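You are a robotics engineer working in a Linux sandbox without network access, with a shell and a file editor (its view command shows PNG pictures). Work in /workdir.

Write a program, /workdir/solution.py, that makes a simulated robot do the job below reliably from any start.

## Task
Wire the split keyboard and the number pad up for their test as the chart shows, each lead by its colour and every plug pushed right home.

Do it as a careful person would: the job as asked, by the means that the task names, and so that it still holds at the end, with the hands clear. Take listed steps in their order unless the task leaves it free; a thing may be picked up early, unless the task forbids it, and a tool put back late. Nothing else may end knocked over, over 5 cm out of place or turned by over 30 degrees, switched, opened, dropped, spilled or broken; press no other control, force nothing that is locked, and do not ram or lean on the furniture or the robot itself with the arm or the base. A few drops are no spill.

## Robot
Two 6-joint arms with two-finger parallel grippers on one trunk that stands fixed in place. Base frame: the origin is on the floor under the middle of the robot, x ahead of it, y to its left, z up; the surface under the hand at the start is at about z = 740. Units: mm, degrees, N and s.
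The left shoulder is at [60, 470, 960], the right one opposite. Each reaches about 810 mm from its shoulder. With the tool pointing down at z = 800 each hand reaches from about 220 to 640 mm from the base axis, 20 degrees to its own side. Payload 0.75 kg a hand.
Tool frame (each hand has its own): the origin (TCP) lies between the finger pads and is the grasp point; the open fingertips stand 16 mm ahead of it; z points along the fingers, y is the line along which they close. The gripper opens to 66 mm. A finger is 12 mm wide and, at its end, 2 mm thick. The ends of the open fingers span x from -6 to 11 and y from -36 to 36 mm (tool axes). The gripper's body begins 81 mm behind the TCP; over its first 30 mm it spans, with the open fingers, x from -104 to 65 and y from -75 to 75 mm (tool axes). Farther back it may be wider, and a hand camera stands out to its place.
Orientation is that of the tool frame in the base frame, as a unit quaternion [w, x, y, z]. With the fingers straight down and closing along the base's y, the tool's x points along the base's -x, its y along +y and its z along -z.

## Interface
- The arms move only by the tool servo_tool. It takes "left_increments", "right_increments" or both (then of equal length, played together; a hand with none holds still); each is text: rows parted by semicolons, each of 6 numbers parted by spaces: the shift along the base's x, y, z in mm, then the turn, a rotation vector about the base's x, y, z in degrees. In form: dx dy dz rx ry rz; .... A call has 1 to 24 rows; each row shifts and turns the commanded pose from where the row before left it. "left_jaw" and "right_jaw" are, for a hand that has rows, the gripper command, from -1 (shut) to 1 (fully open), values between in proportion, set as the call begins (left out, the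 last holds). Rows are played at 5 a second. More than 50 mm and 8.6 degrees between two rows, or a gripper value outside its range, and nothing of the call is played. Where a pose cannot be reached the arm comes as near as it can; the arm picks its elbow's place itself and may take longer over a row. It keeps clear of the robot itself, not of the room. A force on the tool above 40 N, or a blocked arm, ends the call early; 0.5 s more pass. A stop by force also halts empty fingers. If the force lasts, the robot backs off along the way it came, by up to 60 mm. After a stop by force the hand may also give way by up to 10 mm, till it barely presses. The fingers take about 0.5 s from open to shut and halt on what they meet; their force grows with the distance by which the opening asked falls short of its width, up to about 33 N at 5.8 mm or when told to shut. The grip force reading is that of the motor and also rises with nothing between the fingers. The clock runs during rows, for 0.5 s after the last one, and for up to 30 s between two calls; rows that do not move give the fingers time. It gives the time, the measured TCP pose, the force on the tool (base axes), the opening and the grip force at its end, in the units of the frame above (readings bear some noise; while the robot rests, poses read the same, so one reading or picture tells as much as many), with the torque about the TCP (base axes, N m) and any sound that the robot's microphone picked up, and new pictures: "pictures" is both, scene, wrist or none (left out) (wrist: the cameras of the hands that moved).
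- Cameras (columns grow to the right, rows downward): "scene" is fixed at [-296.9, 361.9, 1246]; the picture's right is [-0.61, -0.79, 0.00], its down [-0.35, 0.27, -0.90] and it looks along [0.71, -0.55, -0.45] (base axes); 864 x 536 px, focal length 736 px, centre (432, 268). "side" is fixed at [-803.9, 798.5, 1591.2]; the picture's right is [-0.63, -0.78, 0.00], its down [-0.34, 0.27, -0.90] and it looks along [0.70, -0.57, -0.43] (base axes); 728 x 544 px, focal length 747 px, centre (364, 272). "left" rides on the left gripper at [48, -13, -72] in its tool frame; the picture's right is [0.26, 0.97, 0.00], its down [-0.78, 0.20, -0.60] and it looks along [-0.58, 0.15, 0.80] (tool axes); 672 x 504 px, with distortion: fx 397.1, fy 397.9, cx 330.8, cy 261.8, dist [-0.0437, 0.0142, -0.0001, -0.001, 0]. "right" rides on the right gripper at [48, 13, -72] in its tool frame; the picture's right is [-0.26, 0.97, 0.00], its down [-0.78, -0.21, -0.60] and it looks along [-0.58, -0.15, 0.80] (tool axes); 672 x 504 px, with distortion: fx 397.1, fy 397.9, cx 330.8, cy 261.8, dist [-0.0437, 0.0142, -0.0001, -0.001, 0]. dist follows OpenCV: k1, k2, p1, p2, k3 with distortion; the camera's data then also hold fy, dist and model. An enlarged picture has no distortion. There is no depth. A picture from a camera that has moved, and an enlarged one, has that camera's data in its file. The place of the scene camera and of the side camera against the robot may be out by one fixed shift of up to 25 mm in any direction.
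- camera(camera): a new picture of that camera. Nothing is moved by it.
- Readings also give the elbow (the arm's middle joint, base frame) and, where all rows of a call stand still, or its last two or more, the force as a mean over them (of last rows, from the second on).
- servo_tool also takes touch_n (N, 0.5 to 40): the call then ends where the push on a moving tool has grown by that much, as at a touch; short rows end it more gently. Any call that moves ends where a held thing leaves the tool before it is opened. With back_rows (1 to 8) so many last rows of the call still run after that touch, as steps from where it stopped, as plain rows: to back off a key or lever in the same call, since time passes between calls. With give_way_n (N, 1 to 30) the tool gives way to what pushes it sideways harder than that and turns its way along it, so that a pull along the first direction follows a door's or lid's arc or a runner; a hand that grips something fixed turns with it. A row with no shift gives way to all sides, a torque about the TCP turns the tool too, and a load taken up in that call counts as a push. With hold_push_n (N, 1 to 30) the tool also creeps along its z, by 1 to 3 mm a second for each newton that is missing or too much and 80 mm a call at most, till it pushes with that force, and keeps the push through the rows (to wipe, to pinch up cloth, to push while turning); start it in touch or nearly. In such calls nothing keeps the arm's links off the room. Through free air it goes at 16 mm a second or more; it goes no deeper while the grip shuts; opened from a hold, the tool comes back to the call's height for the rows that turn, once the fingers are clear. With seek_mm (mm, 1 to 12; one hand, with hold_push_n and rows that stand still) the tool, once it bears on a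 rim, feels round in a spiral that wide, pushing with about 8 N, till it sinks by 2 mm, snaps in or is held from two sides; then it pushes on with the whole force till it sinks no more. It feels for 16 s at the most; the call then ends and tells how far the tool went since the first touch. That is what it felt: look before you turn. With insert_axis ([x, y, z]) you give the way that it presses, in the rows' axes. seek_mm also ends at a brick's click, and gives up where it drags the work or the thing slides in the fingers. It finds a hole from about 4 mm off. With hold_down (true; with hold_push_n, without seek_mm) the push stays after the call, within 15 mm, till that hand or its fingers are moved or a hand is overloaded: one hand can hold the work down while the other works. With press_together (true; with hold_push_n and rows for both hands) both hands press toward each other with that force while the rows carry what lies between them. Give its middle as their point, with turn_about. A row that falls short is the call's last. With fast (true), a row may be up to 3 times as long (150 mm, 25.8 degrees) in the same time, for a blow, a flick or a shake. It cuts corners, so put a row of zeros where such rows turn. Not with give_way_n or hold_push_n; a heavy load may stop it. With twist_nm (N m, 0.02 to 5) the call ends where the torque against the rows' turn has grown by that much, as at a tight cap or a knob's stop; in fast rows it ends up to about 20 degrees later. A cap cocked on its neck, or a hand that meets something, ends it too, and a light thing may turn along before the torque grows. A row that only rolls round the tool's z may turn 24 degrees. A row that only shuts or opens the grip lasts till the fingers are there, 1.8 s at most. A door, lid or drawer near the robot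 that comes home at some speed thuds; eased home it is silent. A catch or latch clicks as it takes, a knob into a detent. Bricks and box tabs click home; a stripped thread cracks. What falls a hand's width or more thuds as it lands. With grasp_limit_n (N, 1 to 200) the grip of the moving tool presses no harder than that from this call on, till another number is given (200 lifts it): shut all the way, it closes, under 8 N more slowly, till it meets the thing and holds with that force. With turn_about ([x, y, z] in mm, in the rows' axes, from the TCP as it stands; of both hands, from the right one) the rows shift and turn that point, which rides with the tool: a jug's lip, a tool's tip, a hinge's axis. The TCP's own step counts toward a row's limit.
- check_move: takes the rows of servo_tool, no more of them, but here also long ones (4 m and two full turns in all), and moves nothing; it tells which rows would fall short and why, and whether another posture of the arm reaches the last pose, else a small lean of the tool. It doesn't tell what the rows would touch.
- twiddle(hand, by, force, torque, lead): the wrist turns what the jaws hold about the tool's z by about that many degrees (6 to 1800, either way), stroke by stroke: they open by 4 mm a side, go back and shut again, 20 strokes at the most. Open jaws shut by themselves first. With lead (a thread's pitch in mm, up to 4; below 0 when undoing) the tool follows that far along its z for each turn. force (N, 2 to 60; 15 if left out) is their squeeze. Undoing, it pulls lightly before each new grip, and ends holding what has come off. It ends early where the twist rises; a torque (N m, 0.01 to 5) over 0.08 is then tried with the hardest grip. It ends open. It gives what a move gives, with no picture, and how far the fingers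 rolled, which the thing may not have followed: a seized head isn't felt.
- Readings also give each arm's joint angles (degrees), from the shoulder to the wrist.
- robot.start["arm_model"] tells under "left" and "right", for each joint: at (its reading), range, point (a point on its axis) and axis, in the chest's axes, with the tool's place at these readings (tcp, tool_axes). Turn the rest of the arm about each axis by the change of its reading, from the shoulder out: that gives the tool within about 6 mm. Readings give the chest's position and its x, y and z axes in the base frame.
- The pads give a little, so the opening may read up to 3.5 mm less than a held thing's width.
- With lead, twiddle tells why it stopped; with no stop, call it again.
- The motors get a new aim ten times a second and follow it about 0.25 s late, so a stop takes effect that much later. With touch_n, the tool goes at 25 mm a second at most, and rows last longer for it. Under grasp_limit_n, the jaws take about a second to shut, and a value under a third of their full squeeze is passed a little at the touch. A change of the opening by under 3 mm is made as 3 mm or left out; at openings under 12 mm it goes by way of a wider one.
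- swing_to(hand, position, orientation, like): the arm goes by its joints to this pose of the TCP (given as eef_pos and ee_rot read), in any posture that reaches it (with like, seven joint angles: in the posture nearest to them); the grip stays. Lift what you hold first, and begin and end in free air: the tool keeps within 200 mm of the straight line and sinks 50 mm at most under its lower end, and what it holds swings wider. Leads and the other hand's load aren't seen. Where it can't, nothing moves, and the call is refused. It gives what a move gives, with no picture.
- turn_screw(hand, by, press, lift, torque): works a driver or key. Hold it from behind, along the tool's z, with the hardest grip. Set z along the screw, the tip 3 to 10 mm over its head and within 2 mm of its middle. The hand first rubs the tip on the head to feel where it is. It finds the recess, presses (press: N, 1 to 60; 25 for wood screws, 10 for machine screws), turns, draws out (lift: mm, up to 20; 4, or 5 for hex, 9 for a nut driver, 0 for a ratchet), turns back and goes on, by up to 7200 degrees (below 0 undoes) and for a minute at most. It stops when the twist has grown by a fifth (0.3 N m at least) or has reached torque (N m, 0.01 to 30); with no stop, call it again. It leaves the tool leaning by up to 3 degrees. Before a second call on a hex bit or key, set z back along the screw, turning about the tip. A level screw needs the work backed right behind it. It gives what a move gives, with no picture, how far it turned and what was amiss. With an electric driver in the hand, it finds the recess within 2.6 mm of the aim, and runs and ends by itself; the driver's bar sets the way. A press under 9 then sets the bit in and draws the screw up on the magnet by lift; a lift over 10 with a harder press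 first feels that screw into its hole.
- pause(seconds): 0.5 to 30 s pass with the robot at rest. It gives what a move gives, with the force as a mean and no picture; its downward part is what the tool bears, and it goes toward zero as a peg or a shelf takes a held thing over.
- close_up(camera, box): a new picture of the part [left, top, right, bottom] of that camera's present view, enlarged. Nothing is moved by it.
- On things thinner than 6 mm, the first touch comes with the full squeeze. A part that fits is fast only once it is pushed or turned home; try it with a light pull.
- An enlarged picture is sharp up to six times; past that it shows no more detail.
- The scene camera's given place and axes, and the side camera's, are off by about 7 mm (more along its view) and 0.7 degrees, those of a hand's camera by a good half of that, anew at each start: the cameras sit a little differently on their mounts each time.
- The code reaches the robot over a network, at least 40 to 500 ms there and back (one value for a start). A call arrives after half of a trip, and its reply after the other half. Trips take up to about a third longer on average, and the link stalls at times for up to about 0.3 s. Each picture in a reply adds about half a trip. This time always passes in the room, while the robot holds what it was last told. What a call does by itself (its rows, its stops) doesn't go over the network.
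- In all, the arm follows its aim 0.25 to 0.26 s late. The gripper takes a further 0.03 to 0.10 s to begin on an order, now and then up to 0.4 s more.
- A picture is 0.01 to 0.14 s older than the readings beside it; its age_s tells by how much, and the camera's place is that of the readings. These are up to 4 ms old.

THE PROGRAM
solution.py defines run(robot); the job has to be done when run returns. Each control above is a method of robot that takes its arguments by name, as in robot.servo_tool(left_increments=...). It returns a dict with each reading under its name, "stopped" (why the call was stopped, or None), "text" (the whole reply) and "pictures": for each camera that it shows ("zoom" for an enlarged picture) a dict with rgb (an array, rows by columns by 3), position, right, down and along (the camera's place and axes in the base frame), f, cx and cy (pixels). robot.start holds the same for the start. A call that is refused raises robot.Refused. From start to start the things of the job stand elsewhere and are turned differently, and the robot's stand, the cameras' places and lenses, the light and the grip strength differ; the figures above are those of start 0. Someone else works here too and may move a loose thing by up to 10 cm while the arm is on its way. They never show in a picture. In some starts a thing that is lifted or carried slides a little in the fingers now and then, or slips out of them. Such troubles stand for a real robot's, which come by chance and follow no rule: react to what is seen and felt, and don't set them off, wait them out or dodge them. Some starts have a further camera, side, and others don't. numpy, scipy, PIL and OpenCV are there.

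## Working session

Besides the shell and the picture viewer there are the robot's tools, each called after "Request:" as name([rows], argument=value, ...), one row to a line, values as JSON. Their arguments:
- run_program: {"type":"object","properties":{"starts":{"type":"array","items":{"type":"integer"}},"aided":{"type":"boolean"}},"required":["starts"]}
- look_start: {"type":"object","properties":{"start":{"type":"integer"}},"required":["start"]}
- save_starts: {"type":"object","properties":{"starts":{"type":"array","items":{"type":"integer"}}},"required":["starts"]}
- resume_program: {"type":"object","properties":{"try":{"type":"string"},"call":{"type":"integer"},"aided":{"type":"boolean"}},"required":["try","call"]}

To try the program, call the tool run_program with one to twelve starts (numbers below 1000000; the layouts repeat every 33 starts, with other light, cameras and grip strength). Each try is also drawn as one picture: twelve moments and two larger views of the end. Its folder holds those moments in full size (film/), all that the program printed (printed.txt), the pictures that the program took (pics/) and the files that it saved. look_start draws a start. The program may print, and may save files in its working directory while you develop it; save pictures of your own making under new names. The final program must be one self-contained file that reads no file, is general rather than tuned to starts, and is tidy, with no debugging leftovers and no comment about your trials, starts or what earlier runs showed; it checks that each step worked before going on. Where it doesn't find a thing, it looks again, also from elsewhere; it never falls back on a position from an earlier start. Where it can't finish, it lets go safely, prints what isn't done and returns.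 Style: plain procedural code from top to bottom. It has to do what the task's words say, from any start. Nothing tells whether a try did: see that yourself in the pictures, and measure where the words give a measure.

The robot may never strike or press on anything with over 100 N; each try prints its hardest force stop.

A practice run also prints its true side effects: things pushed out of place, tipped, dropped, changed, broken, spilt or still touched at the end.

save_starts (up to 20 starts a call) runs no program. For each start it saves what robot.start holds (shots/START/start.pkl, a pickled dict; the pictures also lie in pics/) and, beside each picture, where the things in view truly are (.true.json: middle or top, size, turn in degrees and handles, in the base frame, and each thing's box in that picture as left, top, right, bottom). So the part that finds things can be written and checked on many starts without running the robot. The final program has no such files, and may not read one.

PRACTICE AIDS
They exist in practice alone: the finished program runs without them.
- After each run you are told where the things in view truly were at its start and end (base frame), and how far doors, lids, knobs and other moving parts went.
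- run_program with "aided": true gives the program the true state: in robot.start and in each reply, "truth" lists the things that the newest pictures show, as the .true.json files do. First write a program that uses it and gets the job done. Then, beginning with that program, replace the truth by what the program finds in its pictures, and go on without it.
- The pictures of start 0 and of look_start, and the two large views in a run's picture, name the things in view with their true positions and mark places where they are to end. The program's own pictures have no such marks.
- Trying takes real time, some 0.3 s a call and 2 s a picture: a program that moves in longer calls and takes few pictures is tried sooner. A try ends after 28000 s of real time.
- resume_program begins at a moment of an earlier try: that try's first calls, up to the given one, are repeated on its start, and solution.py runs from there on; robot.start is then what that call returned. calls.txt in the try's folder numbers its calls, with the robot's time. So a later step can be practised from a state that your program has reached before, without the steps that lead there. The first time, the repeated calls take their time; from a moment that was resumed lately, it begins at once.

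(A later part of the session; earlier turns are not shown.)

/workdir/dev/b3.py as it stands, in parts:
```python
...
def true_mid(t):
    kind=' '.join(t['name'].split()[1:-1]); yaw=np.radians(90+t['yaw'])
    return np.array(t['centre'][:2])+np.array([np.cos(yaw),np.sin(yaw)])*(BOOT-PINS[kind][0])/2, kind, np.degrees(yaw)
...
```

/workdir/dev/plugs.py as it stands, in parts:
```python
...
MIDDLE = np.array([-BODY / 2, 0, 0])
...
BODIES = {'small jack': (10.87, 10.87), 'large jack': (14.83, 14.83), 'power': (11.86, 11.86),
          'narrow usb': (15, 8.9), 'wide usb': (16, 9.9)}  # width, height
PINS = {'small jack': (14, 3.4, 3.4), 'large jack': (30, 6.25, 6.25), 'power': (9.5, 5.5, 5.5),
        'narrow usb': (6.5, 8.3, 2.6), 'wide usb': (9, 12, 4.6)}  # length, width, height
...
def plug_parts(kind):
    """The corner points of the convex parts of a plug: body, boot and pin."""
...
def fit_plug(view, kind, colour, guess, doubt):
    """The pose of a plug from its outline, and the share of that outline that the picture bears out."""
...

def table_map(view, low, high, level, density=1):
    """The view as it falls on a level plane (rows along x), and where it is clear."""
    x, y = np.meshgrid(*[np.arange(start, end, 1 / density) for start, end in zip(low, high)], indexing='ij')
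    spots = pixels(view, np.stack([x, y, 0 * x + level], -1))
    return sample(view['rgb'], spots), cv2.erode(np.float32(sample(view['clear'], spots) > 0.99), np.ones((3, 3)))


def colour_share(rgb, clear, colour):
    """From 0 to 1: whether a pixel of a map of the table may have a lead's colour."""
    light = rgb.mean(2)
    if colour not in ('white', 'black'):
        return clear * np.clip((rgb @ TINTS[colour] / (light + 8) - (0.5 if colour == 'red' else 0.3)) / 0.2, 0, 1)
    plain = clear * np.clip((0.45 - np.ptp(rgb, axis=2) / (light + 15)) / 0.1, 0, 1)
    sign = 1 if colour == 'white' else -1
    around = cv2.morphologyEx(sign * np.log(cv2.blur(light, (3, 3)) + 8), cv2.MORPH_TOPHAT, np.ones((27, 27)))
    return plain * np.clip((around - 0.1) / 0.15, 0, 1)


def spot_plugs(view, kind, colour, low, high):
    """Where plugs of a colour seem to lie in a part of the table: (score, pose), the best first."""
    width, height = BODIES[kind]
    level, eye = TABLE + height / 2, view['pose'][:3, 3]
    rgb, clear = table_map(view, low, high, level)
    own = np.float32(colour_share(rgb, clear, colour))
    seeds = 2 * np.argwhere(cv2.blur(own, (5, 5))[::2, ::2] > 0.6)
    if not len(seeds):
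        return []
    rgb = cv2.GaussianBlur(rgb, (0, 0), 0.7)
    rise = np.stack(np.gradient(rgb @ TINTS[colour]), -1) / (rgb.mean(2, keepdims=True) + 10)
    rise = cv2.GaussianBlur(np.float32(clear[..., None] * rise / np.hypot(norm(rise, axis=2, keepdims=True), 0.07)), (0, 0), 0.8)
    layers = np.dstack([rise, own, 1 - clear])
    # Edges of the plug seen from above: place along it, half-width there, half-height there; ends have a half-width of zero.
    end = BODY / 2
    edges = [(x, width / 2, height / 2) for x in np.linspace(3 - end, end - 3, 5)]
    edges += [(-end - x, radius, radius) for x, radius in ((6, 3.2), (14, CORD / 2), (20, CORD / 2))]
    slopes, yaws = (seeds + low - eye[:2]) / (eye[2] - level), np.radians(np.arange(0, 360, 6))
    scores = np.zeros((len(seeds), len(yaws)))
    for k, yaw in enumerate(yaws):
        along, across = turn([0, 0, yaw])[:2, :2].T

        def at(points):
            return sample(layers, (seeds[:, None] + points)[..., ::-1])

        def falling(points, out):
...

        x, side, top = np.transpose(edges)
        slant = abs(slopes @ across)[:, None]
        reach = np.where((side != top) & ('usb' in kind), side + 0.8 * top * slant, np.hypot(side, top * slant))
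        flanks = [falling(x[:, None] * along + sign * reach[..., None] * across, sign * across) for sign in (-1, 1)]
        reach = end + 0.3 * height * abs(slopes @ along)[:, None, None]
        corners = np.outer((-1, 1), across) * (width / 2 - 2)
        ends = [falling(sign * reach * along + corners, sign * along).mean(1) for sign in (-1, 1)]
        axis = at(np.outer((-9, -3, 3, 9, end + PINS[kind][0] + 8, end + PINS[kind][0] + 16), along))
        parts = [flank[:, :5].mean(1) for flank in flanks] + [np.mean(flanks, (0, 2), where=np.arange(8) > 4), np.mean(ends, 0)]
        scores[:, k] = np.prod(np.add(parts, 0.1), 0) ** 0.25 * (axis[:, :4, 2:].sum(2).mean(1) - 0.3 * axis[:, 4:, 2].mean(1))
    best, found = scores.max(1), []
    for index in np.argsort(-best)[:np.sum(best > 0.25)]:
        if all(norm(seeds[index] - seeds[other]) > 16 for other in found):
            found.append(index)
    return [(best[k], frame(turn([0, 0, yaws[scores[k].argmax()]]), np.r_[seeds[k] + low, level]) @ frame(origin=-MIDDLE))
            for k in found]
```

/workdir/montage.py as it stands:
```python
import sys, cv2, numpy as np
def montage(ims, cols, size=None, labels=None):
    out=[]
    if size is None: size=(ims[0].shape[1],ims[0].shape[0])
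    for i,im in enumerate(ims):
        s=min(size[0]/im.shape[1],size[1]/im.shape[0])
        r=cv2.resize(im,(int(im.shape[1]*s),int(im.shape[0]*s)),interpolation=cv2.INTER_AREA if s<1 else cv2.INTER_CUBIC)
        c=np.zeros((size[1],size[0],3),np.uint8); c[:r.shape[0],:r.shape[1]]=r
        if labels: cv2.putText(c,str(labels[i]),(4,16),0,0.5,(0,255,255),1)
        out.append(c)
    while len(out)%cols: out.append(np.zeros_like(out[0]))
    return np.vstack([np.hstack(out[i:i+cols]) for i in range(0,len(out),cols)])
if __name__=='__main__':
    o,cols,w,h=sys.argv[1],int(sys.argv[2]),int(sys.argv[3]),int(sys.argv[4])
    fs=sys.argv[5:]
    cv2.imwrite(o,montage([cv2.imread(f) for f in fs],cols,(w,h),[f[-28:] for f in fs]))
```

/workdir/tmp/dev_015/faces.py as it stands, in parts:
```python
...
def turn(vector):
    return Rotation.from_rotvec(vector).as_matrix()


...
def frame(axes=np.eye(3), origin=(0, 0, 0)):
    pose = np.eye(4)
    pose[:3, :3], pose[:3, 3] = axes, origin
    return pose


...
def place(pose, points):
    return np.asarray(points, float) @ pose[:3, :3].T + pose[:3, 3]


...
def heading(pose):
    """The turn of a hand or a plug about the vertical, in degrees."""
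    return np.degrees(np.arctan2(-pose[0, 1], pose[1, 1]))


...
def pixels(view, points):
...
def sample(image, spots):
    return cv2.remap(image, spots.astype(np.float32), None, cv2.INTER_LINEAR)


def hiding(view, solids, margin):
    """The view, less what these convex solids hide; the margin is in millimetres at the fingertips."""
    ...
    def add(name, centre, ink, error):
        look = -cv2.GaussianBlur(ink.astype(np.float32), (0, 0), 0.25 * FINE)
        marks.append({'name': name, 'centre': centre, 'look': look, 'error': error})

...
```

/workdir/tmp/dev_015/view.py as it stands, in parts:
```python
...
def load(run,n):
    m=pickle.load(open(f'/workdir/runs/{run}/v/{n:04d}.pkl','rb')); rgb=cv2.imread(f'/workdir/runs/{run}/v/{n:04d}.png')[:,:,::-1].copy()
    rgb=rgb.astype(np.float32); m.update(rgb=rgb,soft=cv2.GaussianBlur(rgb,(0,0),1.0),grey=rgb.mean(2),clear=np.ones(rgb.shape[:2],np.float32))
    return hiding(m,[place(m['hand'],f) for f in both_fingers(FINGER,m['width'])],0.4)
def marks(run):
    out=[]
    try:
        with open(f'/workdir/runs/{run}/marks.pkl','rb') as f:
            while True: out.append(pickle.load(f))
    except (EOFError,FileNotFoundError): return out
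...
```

```bash
cd /workdir/dev; python - <<'E'
p='plugs.py'; s=open(p).read()
s=s.replace("layers = np.dstack([rise, own, 1 - clear])","layers, nearby = np.dstack([rise, own, 1 - clear]), cv2.dilate(cv2.blur(own, (3, 3)), np.ones((15, 15)))")
s=s.replace("""        def at(points):
            return sample(layers, (seeds[:, None] + points)[..., ::-1])
""","""        def at(points, image=layers):
            return sample(image, (seeds[:, None] + points)[..., ::-1])
""")
s=s.replace("""        axis = at(np.outer((-9, -3, 3, 9, end + PINS[kind][0] + 8, end + PINS[kind][0] + 16), along))
""","""        filled = at(np.outer((-9, -3, 3, 9), along))[..., 2:].sum(2).mean(1)
        cord = at(np.outer((-1, 1), along) * (end + 42), nearby) @ (1, -1)
""")
s=s.replace("np.prod(np.add(parts, 0.1), 0) ** 0.25 * (axis[:, :4, 2:].sum(2).mean(1) - 0.3 * axis[:, 4:, 2].mean(1))","np.prod(parts, 0) ** 0.25 * filled * (1 + 0.1 * cord)")
s=s.replace("np.sum(best > 0.25)","np.sum(best > 0.4)")
open(p,'w').write(s)
E
time python b3.py
```

```text
red n 30 true pct [0.44 0.53 0.85 0.89 0.91] flips 0 t 0.08 false n 1 [np.int64(1), np.int64(1), np.int64(0), np.int64(0)]
   low [(34, 25, 0.44, 8, 455, -10), (34, 16, 0.51, -9, 466, 294), (34, 14, 0.56, -3, 466, 294), (49, 25, 0.77, -1, 401, -17), (37, 25, 0.79, -2, 436, -93)]
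   false [(37, 18, 0.41, 84, -56, 435)]
yellow n 48 true pct [0.59 0.71 0.9  0.92 0.96] flips 0 t 0.14 false n 0 [0, 0, 0, 0]
   low [(63, 39, 0.59, -3, 283, -47), (42, 31, 0.63, 0, 408, -58), (57, 27, 0.69, 3, 304, -89), (37, 25, 0.74, -1, 381, -105), (49, 18, 0.85, -7, 304, 82)]
   false []
blue n 46 true pct [0.53 0.87 0.92 0.94 0.97] flips 0 t 0.26 false n 0 [0, 0, 0, 0]
   low [(34, 31, 0.53, 2, 274, -350), (49, 29, 0.74, 1, 262, -213), (63, 43, 0.87, -3, 202, -220), (57, 31, 0.87, 0, 360, -268), (42, 24, 0.88, -1, 351, 184)]
   false []
white n 41 true pct [0.71 0.73 0.82 0.86 0.91] flips 3 t 0.68 false n 158 [np.int64(158), np.int64(158), np.int64(6), np.int64(0)]
   low [(57, 20, 0.71, -176, 329, -188), (63, 37, 0.73, -1, 328, -232), (34, 29, 0.73, 0, 420, -430), (34, 31, 0.77, 175, 420, -430), (34, 33, 0.79, 0, 420, -430)]
   false [(42, 26, 0.53, 72, 19, 500), (42, 26, 0.53, 84, 37, 476), (42, 26, 0.52, 84, 15, 476), (42, 22, 0.51, 89, 33, 494), (42, 31, 0.51, 102, 21, 217), (42, 24, 0.5, -5, 25, 426)]
black n 43 true pct [0.   0.44 0.65 0.73 0.81] flips 1 t 0.43 false n 449 [np.int64(449), np.int64(449), np.int64(91), np.int64(14)]
   low [(34, 23, 0.0, 0, 250, -66), (65, 23, 0.0, 0, 246, -115), (34, 29, 0.44, 6, 250, -66), (37, 33, 0.49, -7, 507, -480), (37, 31, 0.51, -90, 507, -480)]
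   false [(42, 22, 0.66, -96, -26, 404), (42, 31, 0.65, -102, -10, 149), (42, 26, 0.64, -96, -36, 402), (65, 33, 0.63, 78, -272, -26), (42, 26, 0.62, 96, -36, 468), (42, 29, 0.62, -102, -8, 150)]
pos err [[-42.35 -20.24  -0.43  11.56  34.38]
 [-42.03 -24.7    1.16  21.47  41.5 ]]
real	0m34.264s
user	1m0.338s
sys	0m1.926s
```

```bash
cd /workdir/dev; cat > b4.py <<'E'
from view import *
from b3 import true_mid
import time, hooks
from multiprocessing import Pool
def one(s):
    run=f'017_start{s}'; rows=[]
    for n,tag,d in marks(run):
        if tag!='data' or d['what']=='overview': continue
        v=load(run,n); t=d['thing']; m,kind,yaw=true_mid(t); colour=t['name'].split()[0]
        kinds=['narrow usb','wide usb'] if 'usb' in kind else [kind]
        out=[(sc,p) for sc,p in spot_plugs(v,kind,colour,np.int32(m-120),np.int32(m+120)) if norm(place(p,MIDDLE)[:2]-m)<45]
        if not out: rows.append((s,n,d['what'],colour,kind,0,0,0,0,0,0,0,0)); continue
        sc,guess=out[0]; fits=[]
        for k,flip in itertools.product(kinds,(np.eye(4),frame(turn([0,0,np.pi]),2*MIDDLE))):
            pose,q=fit_plug(v,k,colour,guess@flip,np.r_[10,10,10,np.radians([4,4,10])])
            fits.append((q,k,abs((heading(pose)-yaw+180)%360-180)<45,pose))
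        good=[f for f in fits if f[1]==kind and f[2]]
        if not good: rows.append((s,n,d['what'],colour,kind,sc,0,0,0,0,0,0,0)); continue
        g=good[0]
        rows.append((s,n,d['what'],colour,kind,sc,abs((heading(guess)-yaw+180)%360-180)<45,g[0],max([f[0] for f in fits if not f[2]]),max([f[0] for f in fits if f[1]!=kind],default=0),place(g[3],MIDDLE)[2]-t['centre'][2],(heading(g[3])-yaw+180)%360-180,out[1][0] if len(out)>1 else 0))
    return rows
if __name__=='__main__':
    R=sum(Pool(2).map(one,(34,37,38,42,49,57,63,65)),[])
    for what in ('down','zoom','close'):
        for c in TINTS:
            T=[r for r in R if r[2]==what and r[3]==c]; A=np.array([r[5:] for r in T],float)
            print(what,c,len(T),'spot',np.percentile(A[:,0],[0,50]),'dir ok',int(A[:,1].sum()),'q',np.percentile(A[:,2],[0,20,50]),'q-flip',np.percentile(A[:,2]-A[:,3],[0,50]),'q-kind',np.percentile(A[:,2]-A[:,4],[0,50]),'dz',np.percentile(A[:,5],[0,50,100]))
    for r in R:
        if r[7]<0.55 or r[7]<r[8]+0.03 or r[7]<r[9]+0.02: print(r[:5],np.array(r[5:],float))
E
time python b4.py
```

```text
down red 16 spot [0.   0.87] dir ok 14 q [0.   0.81 0.84] q-flip [0.   0.21] q-kind [0.   0.84] dz [-4.31 -2.01  2.78]
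down yellow 16 spot [0.86 0.93] dir ok 16 q [0.92 0.92 0.93] q-flip [0.27 0.31] q-kind [0.15 0.17] dz [-4.73 -2.08  1.68]
down blue 16 spot [0.74 0.94] dir ok 16 q [0.88 0.92 0.94] q-flip [0.25 0.33] q-kind [0.11 0.16] dz [-3.5  -1.99  2.07]
down white 16 spot [0.81 0.89] dir ok 16 q [0.52 0.57 0.59] q-flip [-0.04  0.04] q-kind [0.52 0.59] dz [-6.57 -2.49  4.1 ]
down black 16 spot [0.43 0.61] dir ok 15 q [0.24 0.65 0.77] q-flip [0.03 0.23] q-kind [0.24 0.77] dz [-9.44 -2.38 27.53]
zoom red 16 spot [0.   0.83] dir ok 14 q [0.   0.73 0.78] q-flip [0.   0.21] q-kind [0.   0.78] dz [-1.33  0.47  2.76]
zoom yellow 16 spot [0.84 0.93] dir ok 16 q [0.8  0.87 0.9 ] q-flip [0.26 0.31] q-kind [0.16 0.21] dz [-3.32 -0.95  2.42]
zoom blue 16 spot [0.73 0.91] dir ok 16 q [0.73 0.8  0.89] q-flip [0.09 0.3 ] q-kind [0.03 0.2 ] dz [-2.25 -0.7   3.15]
zoom white 16 spot [0.78 0.84] dir ok 15 q [0.59 0.66 0.69] q-flip [0.03 0.16] q-kind [0.59 0.69] dz [-1.29  0.95  4.22]
zoom black 16 spot [0.  0.7] dir ok 14 q [0.   0.74 0.8 ] q-flip [0.   0.24] q-kind [0.  0.8] dz [-3.61 -2.16  3.21]
close red 4 spot [0.55 0.74] dir ok 4 q [0.77 0.83 0.88] q-flip [-0.02  0.26] q-kind [0.77 0.88] dz [-4.26 -1.06  1.66]
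close yellow 12 spot [0.78 0.82] dir ok 12 q [0.78 0.84 0.88] q-flip [0.12 0.17] q-kind [0.08 0.16] dz [-4.88 -0.56  3.4 ]
close blue 12 spot [0.78 0.85] dir ok 12 q [0.75 0.84 0.89] q-flip [0.08 0.18] q-kind [0.04 0.15] dz [-5.96 -0.27  3.82]
close white 6 spot [0.67 0.73] dir ok 6 q [0.75 0.75 0.78] q-flip [0.17 0.2 ] q-kind [0.75 0.78] dz [1.29 2.41 4.24]
close black 6 spot [0.71 0.73] dir ok 6 q [0.68 0.74 0.77] q-flip [0.11 0.13] q-kind [0.68 0.77] dz [-4.1  -3.04 -2.84]
(34, 51, 'down', 'white', 'large jack') [ 0.85  1.    0.52  0.54  0.   -3.55  2.28  0.  ]
(34, 72, 'down', 'red', 'small jack') [0. 0. 0. 0. 0. 0. 0. 0.]
(34, 73, 'zoom', 'red', 'small jack') [0. 0. 0. 0. 0. 0. 0. 0.]
(37, 49, 'down', 'black', 'power') [ 0.43  1.    0.3   0.28  0.   -6.02 -4.52  0.41]
(37, 50, 'zoom', 'black', 'power') [0. 0. 0. 0. 0. 0. 0. 0.]
(38, 53, 'down', 'white', 'large jack') [ 0.89  1.    0.6   0.59  0.   -4.24  2.6   0.  ]
(38, 66, 'close', 'red', 'small jack') [ 0.55  1.    0.77  0.79  0.   -1.45  2.23  0.  ]
(42, 44, 'down', 'white', 'large jack') [ 0.84  1.    0.59  0.64  0.   -3.68 -1.17  0.  ]
(42, 54, 'down', 'black', 'power') [ 0.54  0.    0.35  0.28  0.   27.53  2.93  0.51]
(42, 59, 'down', 'white', 'large jack') [ 0.91  1.    0.55  0.52  0.   -3.86  0.68  0.  ]
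(49, 40, 'down', 'white', 'large jack') [ 0.81  1.    0.6   0.57  0.   -6.57  0.16  0.  ]
(49, 56, 'down', 'white', 'large jack') [ 0.9   1.    0.53  0.54  0.   -6.22  0.87  0.  ]
(49, 73, 'down', 'red', 'small jack') [0. 0. 0. 0. 0. 0. 0. 0.]
(49, 74, 'zoom', 'red', 'small jack') [0. 0. 0. 0. 0. 0. 0. 0.]
(57, 47, 'down', 'black', 'power') [  0.43   1.     0.24   0.18   0.    11.62 -11.68   0.  ]
(57, 48, 'zoom', 'black', 'power') [0. 0. 0. 0. 0. 0. 0. 0.]
(57, 55, 'down', 'white', 'large jack') [ 0.9   1.    0.57  0.54  0.   -1.95  2.02  0.  ]
real	0m16.564s
user	0m31.135s
sys	0m0.256s
```

```bash
cd /workdir/dev; cat > b5.py <<'E'
from view import *
from b3 import true_mid
ims=[];lab=[]
for s,n in ((37,49),(37,50),(42,54),(57,47),(57,48),(34,51)):
    run=f'017_start{s}'; d=[d for k,tag,d in marks(run) if k==n and tag=='data'][0]; v=load(run,n); m,kind,yaw=true_mid(d['thing'])
    rgb,clear=table_map(v,np.int32(m-45),np.int32(m+45),746,3)
    r1,c1=table_map(v,np.int32(m-120),np.int32(m+120),746); own=cv2.resize(np.float32(colour_share(r1,c1,d['thing']['name'].split()[0]))[75:165,75:165],(270,270))
    ims.append(np.vstack([np.clip(rgb[::-1,::-1,::-1]*2,0,255),np.dstack([own[::-1,::-1]*255]*3)]).astype(np.uint8))
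cv2.imwrite('/workdir/tmp/m.png',np.hstack(ims))
E
python b5.py
```

```text
(no output)
```

View /workdir/tmp/m.png

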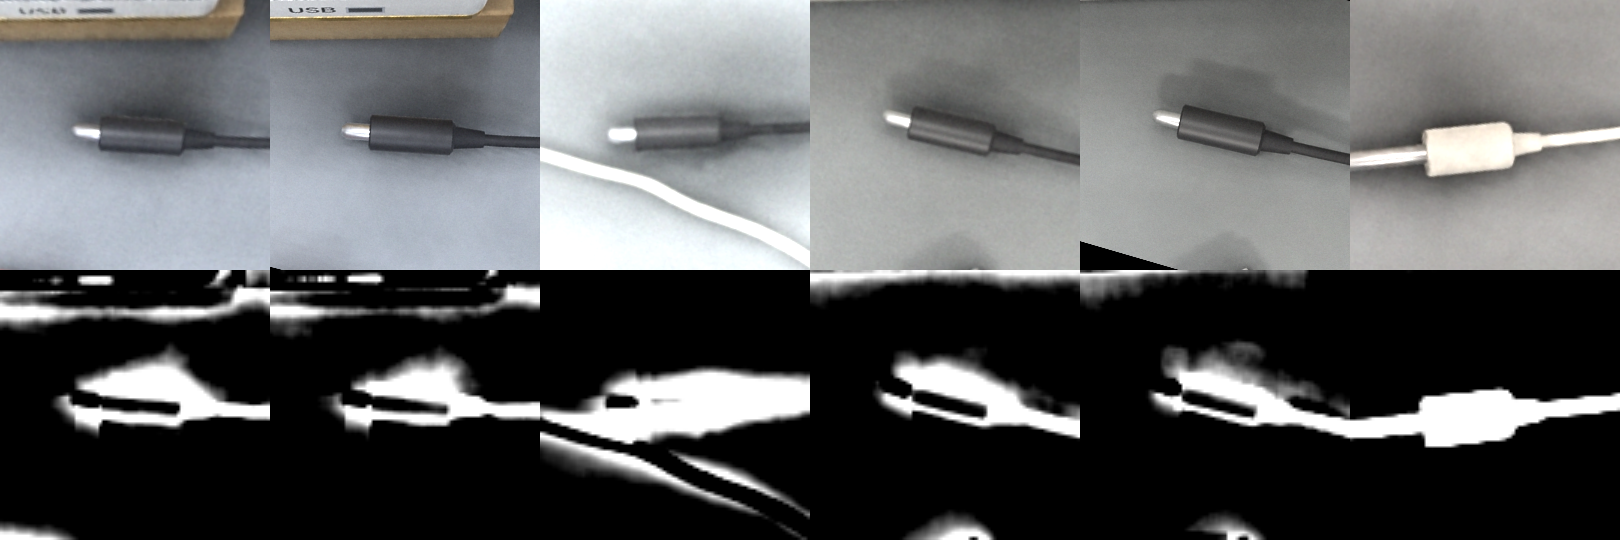

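```bash
cd /workdir/dev; python - <<'E'
p='plugs.py'; s=open(p).read()
s=s.replace("""    around = cv2.morphologyEx(sign * np.log(cv2.blur(light, (3, 3)) + 8), cv2.MORPH_TOPHAT, np.ones((27, 27)))
    return plain * np.clip((around - 0.1) / 0.15, 0, 1)""","""    even = cv2.morphologyEx(sign * np.log(cv2.blur(light, (3, 3)) + 8), cv2.MORPH_CLOSE, np.ones((7, 7)))
    return plain * np.clip((cv2.morphologyEx(even, cv2.MORPH_TOPHAT, np.ones((35, 35))) - 0.08) / 0.15, 0, 1)""")
s=s.replace("np.sum(best > 0.4)","np.sum(best > 0.35)")
open(p,'w').write(s)
E
python b4.py | grep -e white -e black;  python b3.py | tail -8
```

```text
down white 16 spot [0.81 0.88] dir ok 16 q [0.52 0.57 0.59] q-flip [-0.04  0.04] q-kind [0.52 0.59] dz [-6.57 -2.49  4.1 ]
down black 16 spot [0.47 0.6 ] dir ok 15 q [0.35 0.66 0.77] q-flip [0.07 0.23] q-kind [0.35 0.77] dz [-9.44 -2.38 27.53]
zoom white 16 spot [0.78 0.84] dir ok 14 q [0.59 0.66 0.69] q-flip [0.03 0.16] q-kind [0.59 0.69] dz [-1.29  0.95  4.22]
zoom black 16 spot [0.57 0.68] dir ok 16 q [0.73 0.77 0.8 ] q-flip [0.15 0.24] q-kind [0.73 0.8 ] dz [-3.61 -2.48  3.21]
close white 6 spot [0.67 0.75] dir ok 6 q [0.75 0.75 0.78] q-flip [0.17 0.2 ] q-kind [0.75 0.78] dz [1.29 2.41 4.24]
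close black 6 spot [0.71 0.73] dir ok 6 q [0.68 0.74 0.77] q-flip [0.11 0.13] q-kind [0.68 0.77] dz [-4.1  -3.04 -2.84]
(34, 51, 'down', 'white', 'large jack') [ 0.85  1.    0.52  0.54  0.   -3.55  2.28  0.  ]
(38, 53, 'down', 'white', 'large jack') [ 0.89  1.    0.6   0.59  0.   -4.24  2.6   0.  ]
(42, 44, 'down', 'white', 'large jack') [ 0.84  1.    0.59  0.64  0.   -3.68 -1.17  0.  ]
(42, 54, 'down', 'black', 'power') [ 0.54  0.    0.35  0.28  0.   27.53  2.93  0.53]
(42, 59, 'down', 'white', 'large jack') [ 0.89  1.    0.55  0.52  0.   -3.86  0.68  0.  ]
(49, 40, 'down', 'white', 'large jack') [ 0.81  1.    0.6   0.57  0.   -6.57  0.16  0.  ]
(49, 56, 'down', 'white', 'large jack') [ 0.88  1.    0.53  0.54  0.   -6.22  0.87  0.  ]
(57, 55, 'down', 'white', 'large jack') [ 0.9   1.    0.57  0.54  0.   -1.95  2.02  0.  ]
white n 41 true pct [0.71 0.73 0.82 0.86 0.91] flips 3 t 0.44 false n 230 [np.int64(230), np.int64(119), np.int64(3), np.int64(0)]
   low [(57, 20, 0.71, -176, 329, -188), (63, 37, 0.72, -7, 328, -232), (34, 29, 0.73, 0, 420, -430), (34, 31, 0.77, 175, 420, -430), (34, 33, 0.79, 0, 420, -430)]
   false [(42, 26, 0.53, 84, 15, 476), (42, 31, 0.53, 102, 21, 219), (42, 26, 0.52, 84, 37, 478), (38, 27, 0.5, -72, 31, 144), (65, 16, 0.5, -96, 25, 382), (65, 18, 0.49, -90, 35, 222)]
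black n 43 true pct [0.   0.04 0.65 0.73 0.81] flips 1 t 0.54 false n 1026 [np.int64(1026), np.int64(609), np.int64(87), np.int64(13)]
   low [(34, 23, 0.0, 0, 250, -66), (65, 23, 0.0, 0, 246, -115), (65, 31, 0.0, 0, 243, -470), (34, 29, 0.44, 6, 250, -66), (37, 31, 0.51, -90, 507, -480)]
   false [(42, 22, 0.66, -96, -26, 404), (42, 31, 0.65, -102, -10, 149), (42, 26, 0.64, -96, -36, 402), (65, 33, 0.63, 78, -272, -26), (42, 26, 0.62, 96, -36, 468), (42, 29, 0.62, -102, -8, 150)]
pos err [[-42.35 -20.23  -0.45  11.61  34.38]
 [-42.03 -24.84   1.01  21.03  41.5 ]]
```

```bash
cd /workdir/dev; python view.py 017_65:31,33,23 017_34:29,31,23 3 560
```

```text
(no output)
```

View /workdir/tmp/m.png

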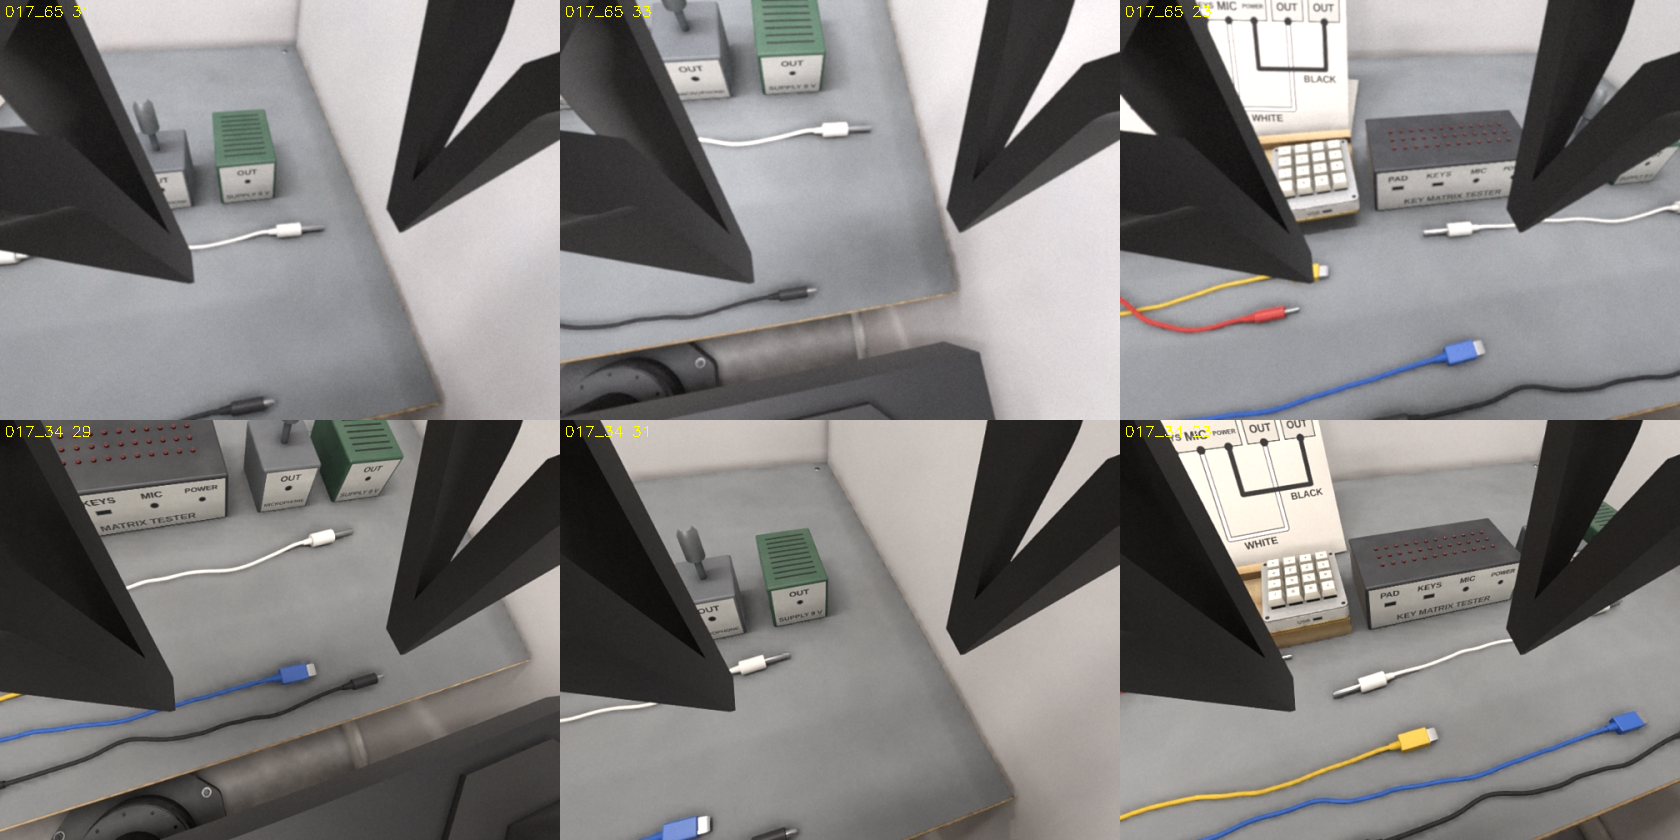

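```bash
cd /workdir; grep 'socket left half\|survey left' runs/015_start0/out.txt; awk '/^gripped 9.40/{p=1} p{print; n++} n>58{exit}' runs/015_start0/out.txt | cut -c1-150; python dev/view.py 015_0:425,429,430,444,445 3 560
```

```text
survey left half [472.81  22.39 783.45   1.38  -2.08  -1.43] 0.91
survey left half [474.16  22.79 780.31   1.26  -2.33  -1.11] 0.75
socket left half LINK left 20 [473.96  23.04 780.77   0.99  -2.21  -1.29] 5 [array([0.02, 0.  ])]
survey left half [477.15  23.26 780.02  -0.96  -2.04  -1.39] 0.60
socket left half USB left 20 [478.82  23.49 778.67  -1.19  -2.54  -1.31] 8 [array([0., 0.])]
gripped 9.40 [-13.28  -0.41  19.74   0.28  21.71  -0.28]
    #422 l 5 at [356.7  15.  821.5] aim [ 3.72 -6.82  9.8 ] F [ 1. -0. -5.] w 9.40  t574/803
held [-15.27  -0.16  19.11  -0.46  22.75  -0.23] 0.88
    #424 l 21 at [399.8  57.6 808.6] aim [ 5.26 -5.74 -5.06] F [-5.  8.  3.] w 9.40  t579/816
    #425 l 2 at [414.4  59.3 790.1] aim [ 6.96 -4.17 -4.85] F [-6.  8.  2.] w 9.40  t580/818
held [-15.11  -0.18  19.3   -0.42  22.45  -0.41] 0.92
face [474.09  20.46 779.97   0.99  -2.2   -1.34] 2 1 s 0.00
    #428 l 3 at [425.5  55.6 789.6] aim [ 6.19 -3.46 -4.64] F [-7.  9.  2.] w 9.40  t582/823
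held [-15.09  -0.15  19.26  -0.42  22.42  -0.32] 0.91
face [473.94  21.04 779.75   0.95  -2.17  -1.14] 2 2 ms 0.00
CHECKPOINT 430 enter
    #431 l 3 at [435.6  55.4 792. ] aim [ 6.06 -2.77 -4.95] F [-7.  8.  2.] w 9.40  t584/827
ready [-0.81 -0.71 -0.54]
    #432 l 3 at [436.1  54.9 791.5] aim [10.37 -1.42 -5.91] F [-6.  5.  6.] w 9.40  t585/828
feel 0 -2.79 [-1.34 -1.14] [-6.   4.7  5.6]
    #433 l 2 at [436.3  55.5 791.7] aim [17.15  4.28  7.24] F [ 1. -8. -2.] w 9.40  t586/829
feel 1 -2.50 [-0.96 -0.51] [ 1.3 -7.8 -2.3]
    #434 l 2 at [436.6  55.7 792. ] aim [18.61  3.21  9.5 ] F [-2. -1. -4.] w 9.40  t587/830
feel 2 -2.17 [-0.72  0.05] [-2.3 -1.3 -3.6]
    #435 l 2 at [437.   55.8 792.1] aim [18.56  5.13  4.  ] F [-6. -0.  1.] w 9.40  t588/832
feel 3 -1.77 [-0.63  0.36] [-5.5 -0.3  0.6]
    #436 l 2 at [438.6  56.  792.6] aim [17.8   6.45  5.38] F [-1. -7. -3.] w 9.40  t589/833
feel 4 -0.15 [-0.54  1.71] [-1.4 -6.7 -3. ]
    #437 l 2 at [439.7  56.  792.4] aim [19.12  6.71 -3.5 ] F [-10.   6.   3.] w 9.40  t590/834
feel 5 0.96 [-0.75  2.18] [-9.8  6.   2.8]
    #438 l 2 at [442.4  56.5 792.5] aim [18.37  8.08 -4.99] F [-9.  4.  3.] w 9.40  t591/836
feel 6 3.68 [-0.54  3.78] [-8.6  4.2  3.2]
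    #439 l 3 at [444.3  55.9 792.1] aim [20.59  4.4  -3.  ] F [-16.  13.   6.] w 9.40  t592/837
push 4 [ 5.4  -0.52  0.72] 0 [-16.   13.2   6.5]
    #440 l 7 at [445.4  56.1 792.2] aim [36.29 18.31  1.53] F [-14.  -2.   6.] w 9.60  t595/840
push 12 [ 6.55 -0.13  0.91] 0 [-13.7  -1.6   6.4]
    #441 l 9 at [449.9  56.8 792.6] aim [55.06 32.68  8.75] F [-22.   4.   1.] w 9.60  heard: snap t597/843
push 20 [11.14  0.26  1.43] 1 [-22.3   3.9   1.1]
    #442 l 3 at [450.   56.7 792.8] aim [58.74 34.09  8.45] F [-30.  12.   4.] w 9.60  t598/845
push 20 [11.2   0.21  1.47] 1 [-29.8  12.5   3.8]
    #443 l 8 at [450.   56.8 792.7] aim [0. 0. 0.] F [1. 0. 0.] w 9.60  stopped in row 7 (left hand): the arm was blocked; the commanded pose is now t
push 28 [11.13  0.54  1.16] 1 [0.7 0.1 0.5]
held [-14.78  -0.02  18.83  -0.48  22.03   0.13] 0.79
face [473.81  21.36 779.38   0.92  -2.13  -1.09] 1 1 s 0.00
SEEN small jack left half 0 True [-3.16  0.46  1.92]
    #446 l 2 at [450.3  56.5 792.8] aim [ 3.61 -4.44 -0.79] F [-13.  15.   5.] w 9.60  t602/852
    #447 l 2 at [452.9  53.5 794.4] aim [ 1.01 -1.44 -2.39] F [-7. 11.  3.] w 22.60  t603/854
    #448 l 6 at [433.8  50.8 865.1] aim [-3.78  0.33  6.21] F [ 6. -9. -2.] w 22.60  t605/855
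CHECKPOINT 448 yellow tester
    #449 l 10 at [ 283.1  326.2 1011.7] aim [-4.31  5.77 -9.67] F [ 6. -4.  3.] w 22.60  t608/857
    #450 r 10 at [ 273.4 -109.3  989.9] aim [ 0.14  3.83 -4.17] F [-4. -8. -2.] w 65.90  t610/859
overview 275.73 -110 [array([ 360.43, -125.79,  -80.  ])] 0
    #452 r 4 at [ 354.9 -115.7  883.3] aim [ 1.66  5.01 -2.13] F [-7. -8. -0.] w 65.90  t612/860
   candidate narrow usb [ 355.86 -122.28  745.5   -16.08    5.28  -82.14] 0.75
   candidate narrow usb [352.01 -94.7  742.71   7.71  17.02  96.55] 0.57
   candidate wide usb [ 356.05 -122.46  742.8    -2.37   -3.96  -81.84] 0.92
   candidate wide usb [351.96 -94.53 742.53  -1.44  -0.65  98.24] 0.54
   candidate narrow usb [ 356.11 -122.23  745.94  -12.5     3.04  -81.97] 0.77
   candidate narrow usb [352.17 -94.58 743.96   5.7   11.62  97.41] 0.61
   candidate wide usb [ 356.24 -122.34  743.73   -0.25   -4.84  -81.65] 0.95
   candidate wide usb [352.25 -94.59 742.54  -3.76  -0.91  98.18] 0.56
PLUG yellow wide usb [ 356.24 -122.34  743.73   -0.25   -4.84  -81.65] 0.95 tester row 473.08 crowd 0.12
DRAW OUT 66 right (np.float64(0.03785302328246046), (np.float64(-36.78686877325432), np.float64(45.01804285223346), np.float64(-0.0)))
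    #455 r 18 at [346.4 -77.4 802.9] aim [ 0.82  0.06 -5.37] F [0. 0. 2.] w 45.00  t617/865Traceback (most recent call last):
  File "/workdir/dev/view.py", line 37, in <module>
    v=load(run,int(n.rstrip('p'))); ims.append(overlay(v,[] if n.endswith('p') else ms)); lab.append(a.split(':')[0]+' '+n)
  File "/workdir/dev/view.py", line 6, in load
    m=pickle.load(open(f'/workdir/runs/{run}/v/{n:04d}.pkl','rb')); rgb=cv2.imread(f'/workdir/runs/{run}/v/{n:04d}.png')[:,:,::-1].copy()
                  ~~~~^^^^^^^^^^^^^^^^^^^^^^^^^^^^^^^^^^^^^^^^^^^
FileNotFoundError: [Errno 2] No such file or directory: '/workdir/runs/015_start0/v/0425.pkl'
```

```bash
cd /workdir; python dev/view.py 015_0:426,427,430,444,445,24p 3 560
```

```text
Traceback (most recent call last):
  File "/workdir/dev/view.py", line 37, in <module>
    v=load(run,int(n.rstrip('p'))); ims.append(overlay(v,[] if n.endswith('p') else ms)); lab.append(a.split(':')[0]+' '+n)
  File "/workdir/dev/view.py", line 6, in load
    m=pickle.load(open(f'/workdir/runs/{run}/v/{n:04d}.pkl','rb')); rgb=cv2.imread(f'/workdir/runs/{run}/v/{n:04d}.png')[:,:,::-1].copy()
                  ~~~~^^^^^^^^^^^^^^^^^^^^^^^^^^^^^^^^^^^^^^^^^^^
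FileNotFoundError: [Errno 2] No such file or directory: '/workdir/runs/015_start0/v/0024.pkl'
```

View /workdir/tmp/m.png

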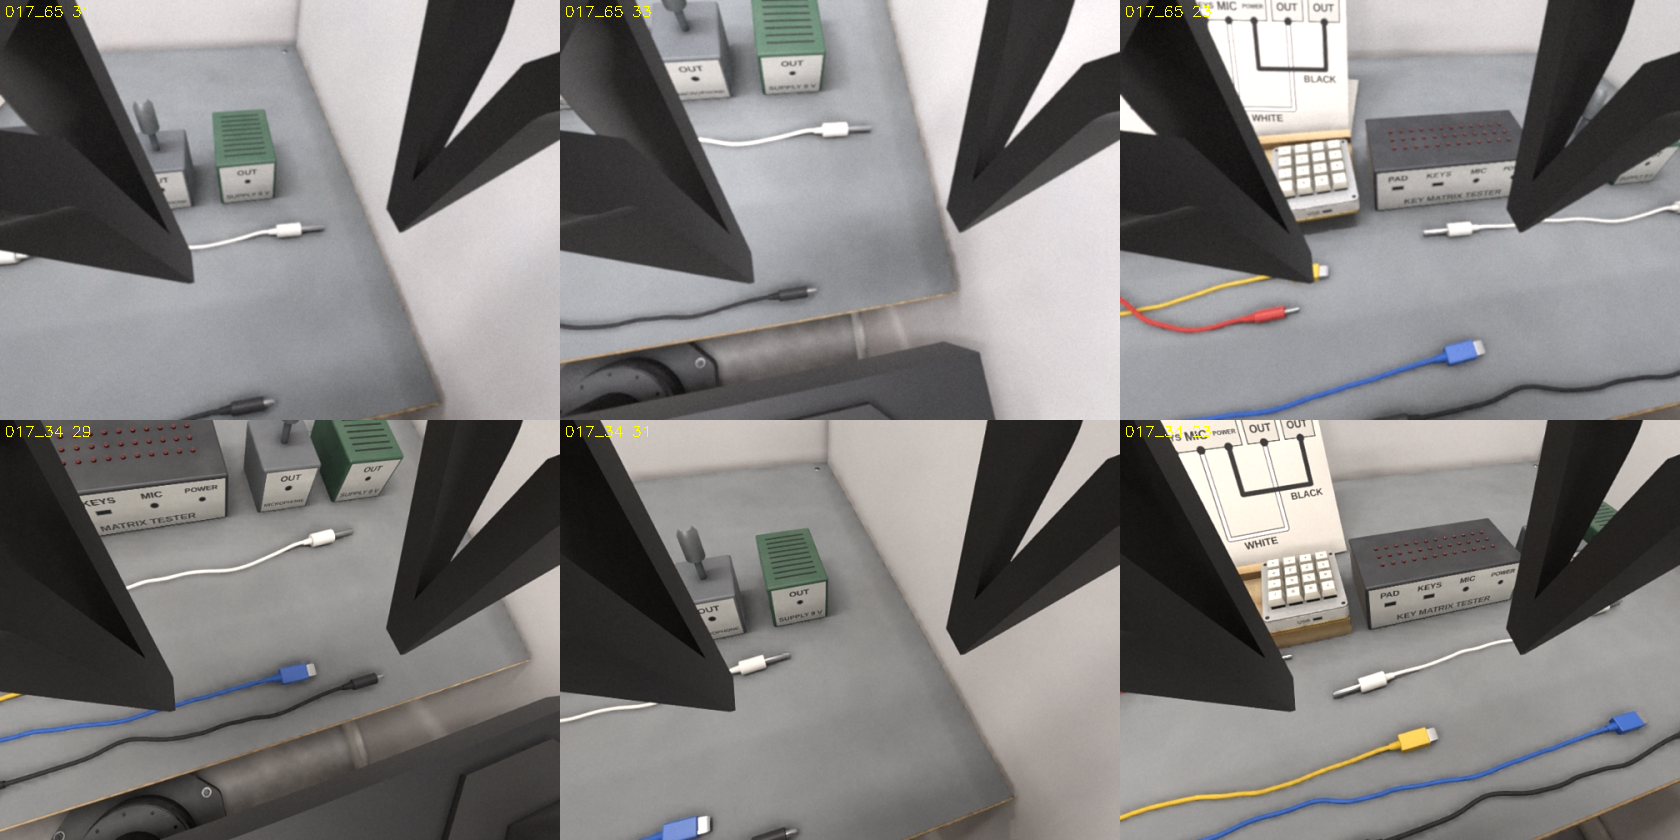

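```bash
cd /workdir; N=$(ls runs/015_start0/v/*.png | sed 's/.*\///; s/.png//' | awk '$1>20 && $1<45' | tr '\n' ' '); echo $N; grep -n -B3 'socket left half LINK' runs/015_start0/out.txt | cut -c1-80; python dev/view.py 015_0:426,427,430,444,445 3 500
```

```text
0021 0023 0025 0026 0028 0034 0035 0037 0038 0041
32-    #32 l 5 at [411.9  19.5 864.7] aim [ 0.81 -2.31  8.4 ] F [  8. -11.  -2.]
33-    #33 l 2 at [404.8  58.5 857.8] aim [ 2.11 -1.94  5.5 ] F [  7. -11.  -2.]
34-survey left half [474.16  22.79 780.31   1.26  -2.33  -1.11] 0.75
35:socket left half LINK left 20 [473.96  23.04 780.77   0.99  -2.21  -1.29] 5 [
```

View /workdir/tmp/m.png

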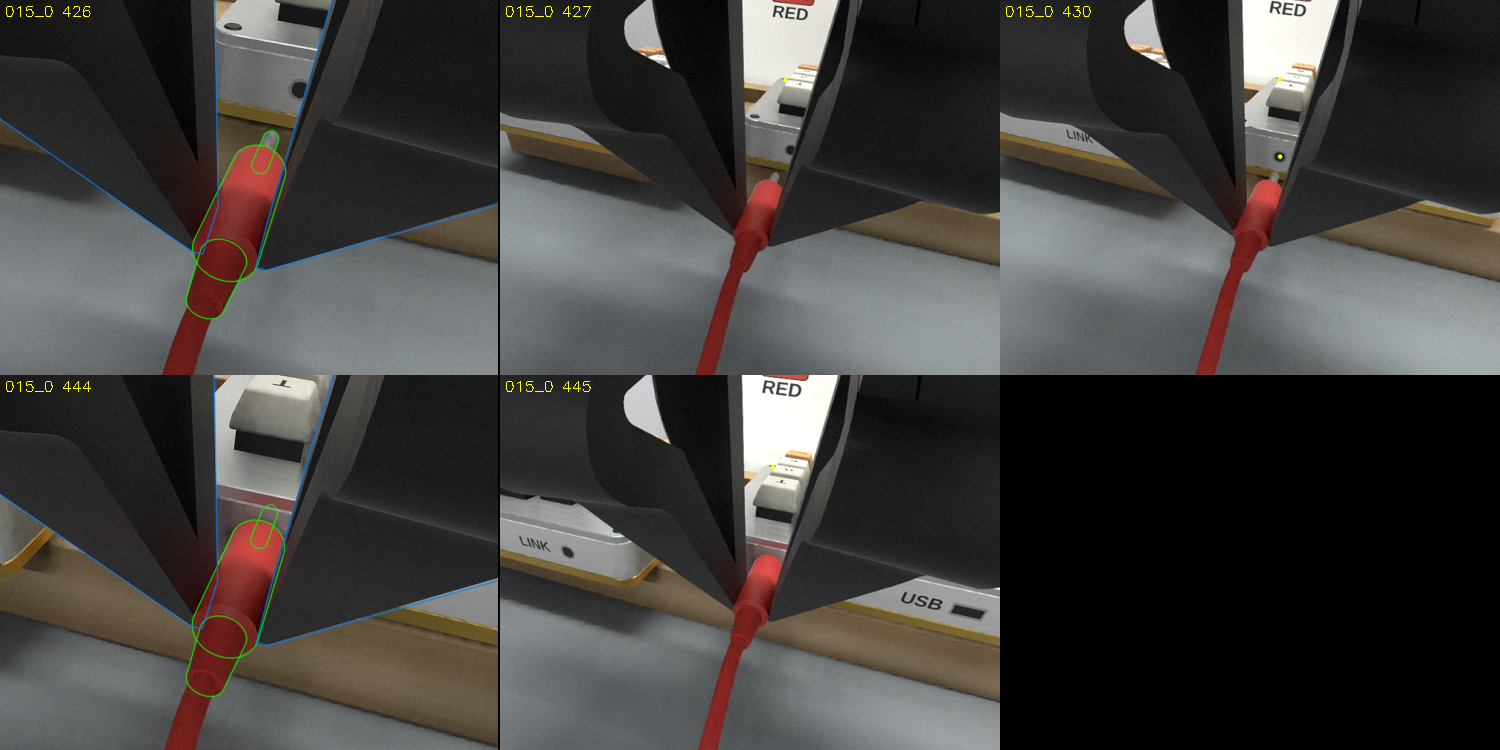

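```bash
cd /workdir/dev; python - <<'E'
p='plugs.py'; s=open(p).read()
i=s.index('def table_map'); j=s.index('def colour_share')
s=s[:i]+'''def table_map(view, plane, low, high, density=1):
    """The view as it falls on a part of a frame's x-y plane (rows along x), and where it is clear."""
    x, y = np.meshgrid(*[np.arange(start, end, 1 / density) for start, end in zip(low, high)], indexing='ij')
    spots = pixels(view, place(plane, np.stack([x, y, 0 * x], -1)))
    return sample(view['rgb'], spots), cv2.erode(np.float32(sample(view['clear'], spots) > 0.99), np.ones((3, 3)))


'''+s[j:]
s=s.replace("rgb, clear = table_map(view, low, high, level)","rgb, clear = table_map(view, frame(origin=(0, 0, level)), low, high)")
s=s.replace("""    even = cv2.morphologyEx(sign * np.log(cv2.blur(light, (3, 3)) + 8), cv2.MORPH_CLOSE, np.ones((7, 7)))
""","""    even = cv2.morphologyEx(clear * sign * np.log((cv2.blur(light, (3, 3)) + 8) / (np.median(light) + 8)), cv2.MORPH_CLOSE, np.ones((7, 7)))
""")
s+='''

def level_frame(pose):
    return frame(turn([0, 0, np.radians(heading(pose))]), pose[:3, 3])


def clutter_around(plug, views):
    """The points, in a plug's level frame, where other things have sharp edges; the first view that shows a place counts."""
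    parts = [place(plug['pose'], part) for part in plug_parts(plug['kind'])]
    sharp, known = False, False
    for view in views:
        rgb, clear = table_map(hiding(view, parts, 0.4), level_frame(plug['pose']), (-160, -120), (60, 120), 2)
        steep = 2 * np.hypot(*np.gradient(np.log(cv2.GaussianBlur(rgb, (0, 0), 0.7) + 12), axis=(0, 1))).max(2)
        clear = cv2.erode(clear, np.ones((2, 2))) > 0
        sharp, known = np.where(known, sharp, clear & (steep > 0.13)), known | clear
    return np.argwhere(sharp) / 2 + (-160, -120)
'''
open(p,'w').write(s)
E
cat > b6.py <<'E'
from view import *
from b3 import true_mid
ims=[];lab=[]
for s in (34,37,38,42,49,57,63,65):
  run=f'017_start{s}'
  for n,tag,d in marks(run):
    if tag!='data' or d['what']!='zoom': continue
    v=load(run,n); raw=load(run,n-1); t=d['thing']; m,kind,yaw=true_mid(t); colour=t['name'].split()[0]
    out=[(sc,p) for sc,p in spot_plugs(v,kind,colour,np.int32(m-80),np.int32(m+80)) if norm(place(p,MIDDLE)[:2]-m)<45]
    if not out: print('none',s,n,colour); continue
    pose,q=max([fit_plug(v,kind,colour,out[0][1]@flip,np.r_[10,10,10,np.radians([4,4,10])]) for flip in (np.eye(4),frame(turn([0,0,np.pi]),2*MIDDLE))],key=lambda f:f[1])
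    plug={'kind':kind,'pose':pose}; c=clutter_around(plug,[v,raw])
    near=c[(abs(c[:,0]+17)<12)&(abs(c[:,1])<BODIES[kind][0]/2+10)]
    if len(near):
        rgb,_=table_map(v,level_frame(pose),(-60,-30),(30,30),3); im=np.clip(rgb[:,:,::-1]*1.5,0,255).astype(np.uint8).copy()
        for a,b in c: 
            if -60<a<29 and -30<b<29: im[int((a+60)*3),int((b+30)*3)]=(255,0,255)
        ims.append(im[::-1,::-1].copy()); cv2.putText(ims[-1],f'{s} {n} {len(near)}',(2,12),0,0.45,(0,255,255))
print(len(ims)); ims=ims[:27]
while len(ims)%9: ims.append(ims[0]*0)
cv2.imwrite('/workdir/tmp/m.png',np.vstack([np.hstack(ims[k:k+9]) for k in range(0,len(ims),9)]))
E
python b6.py
```

```text
none 34 73 red
none 49 74 red
33
```

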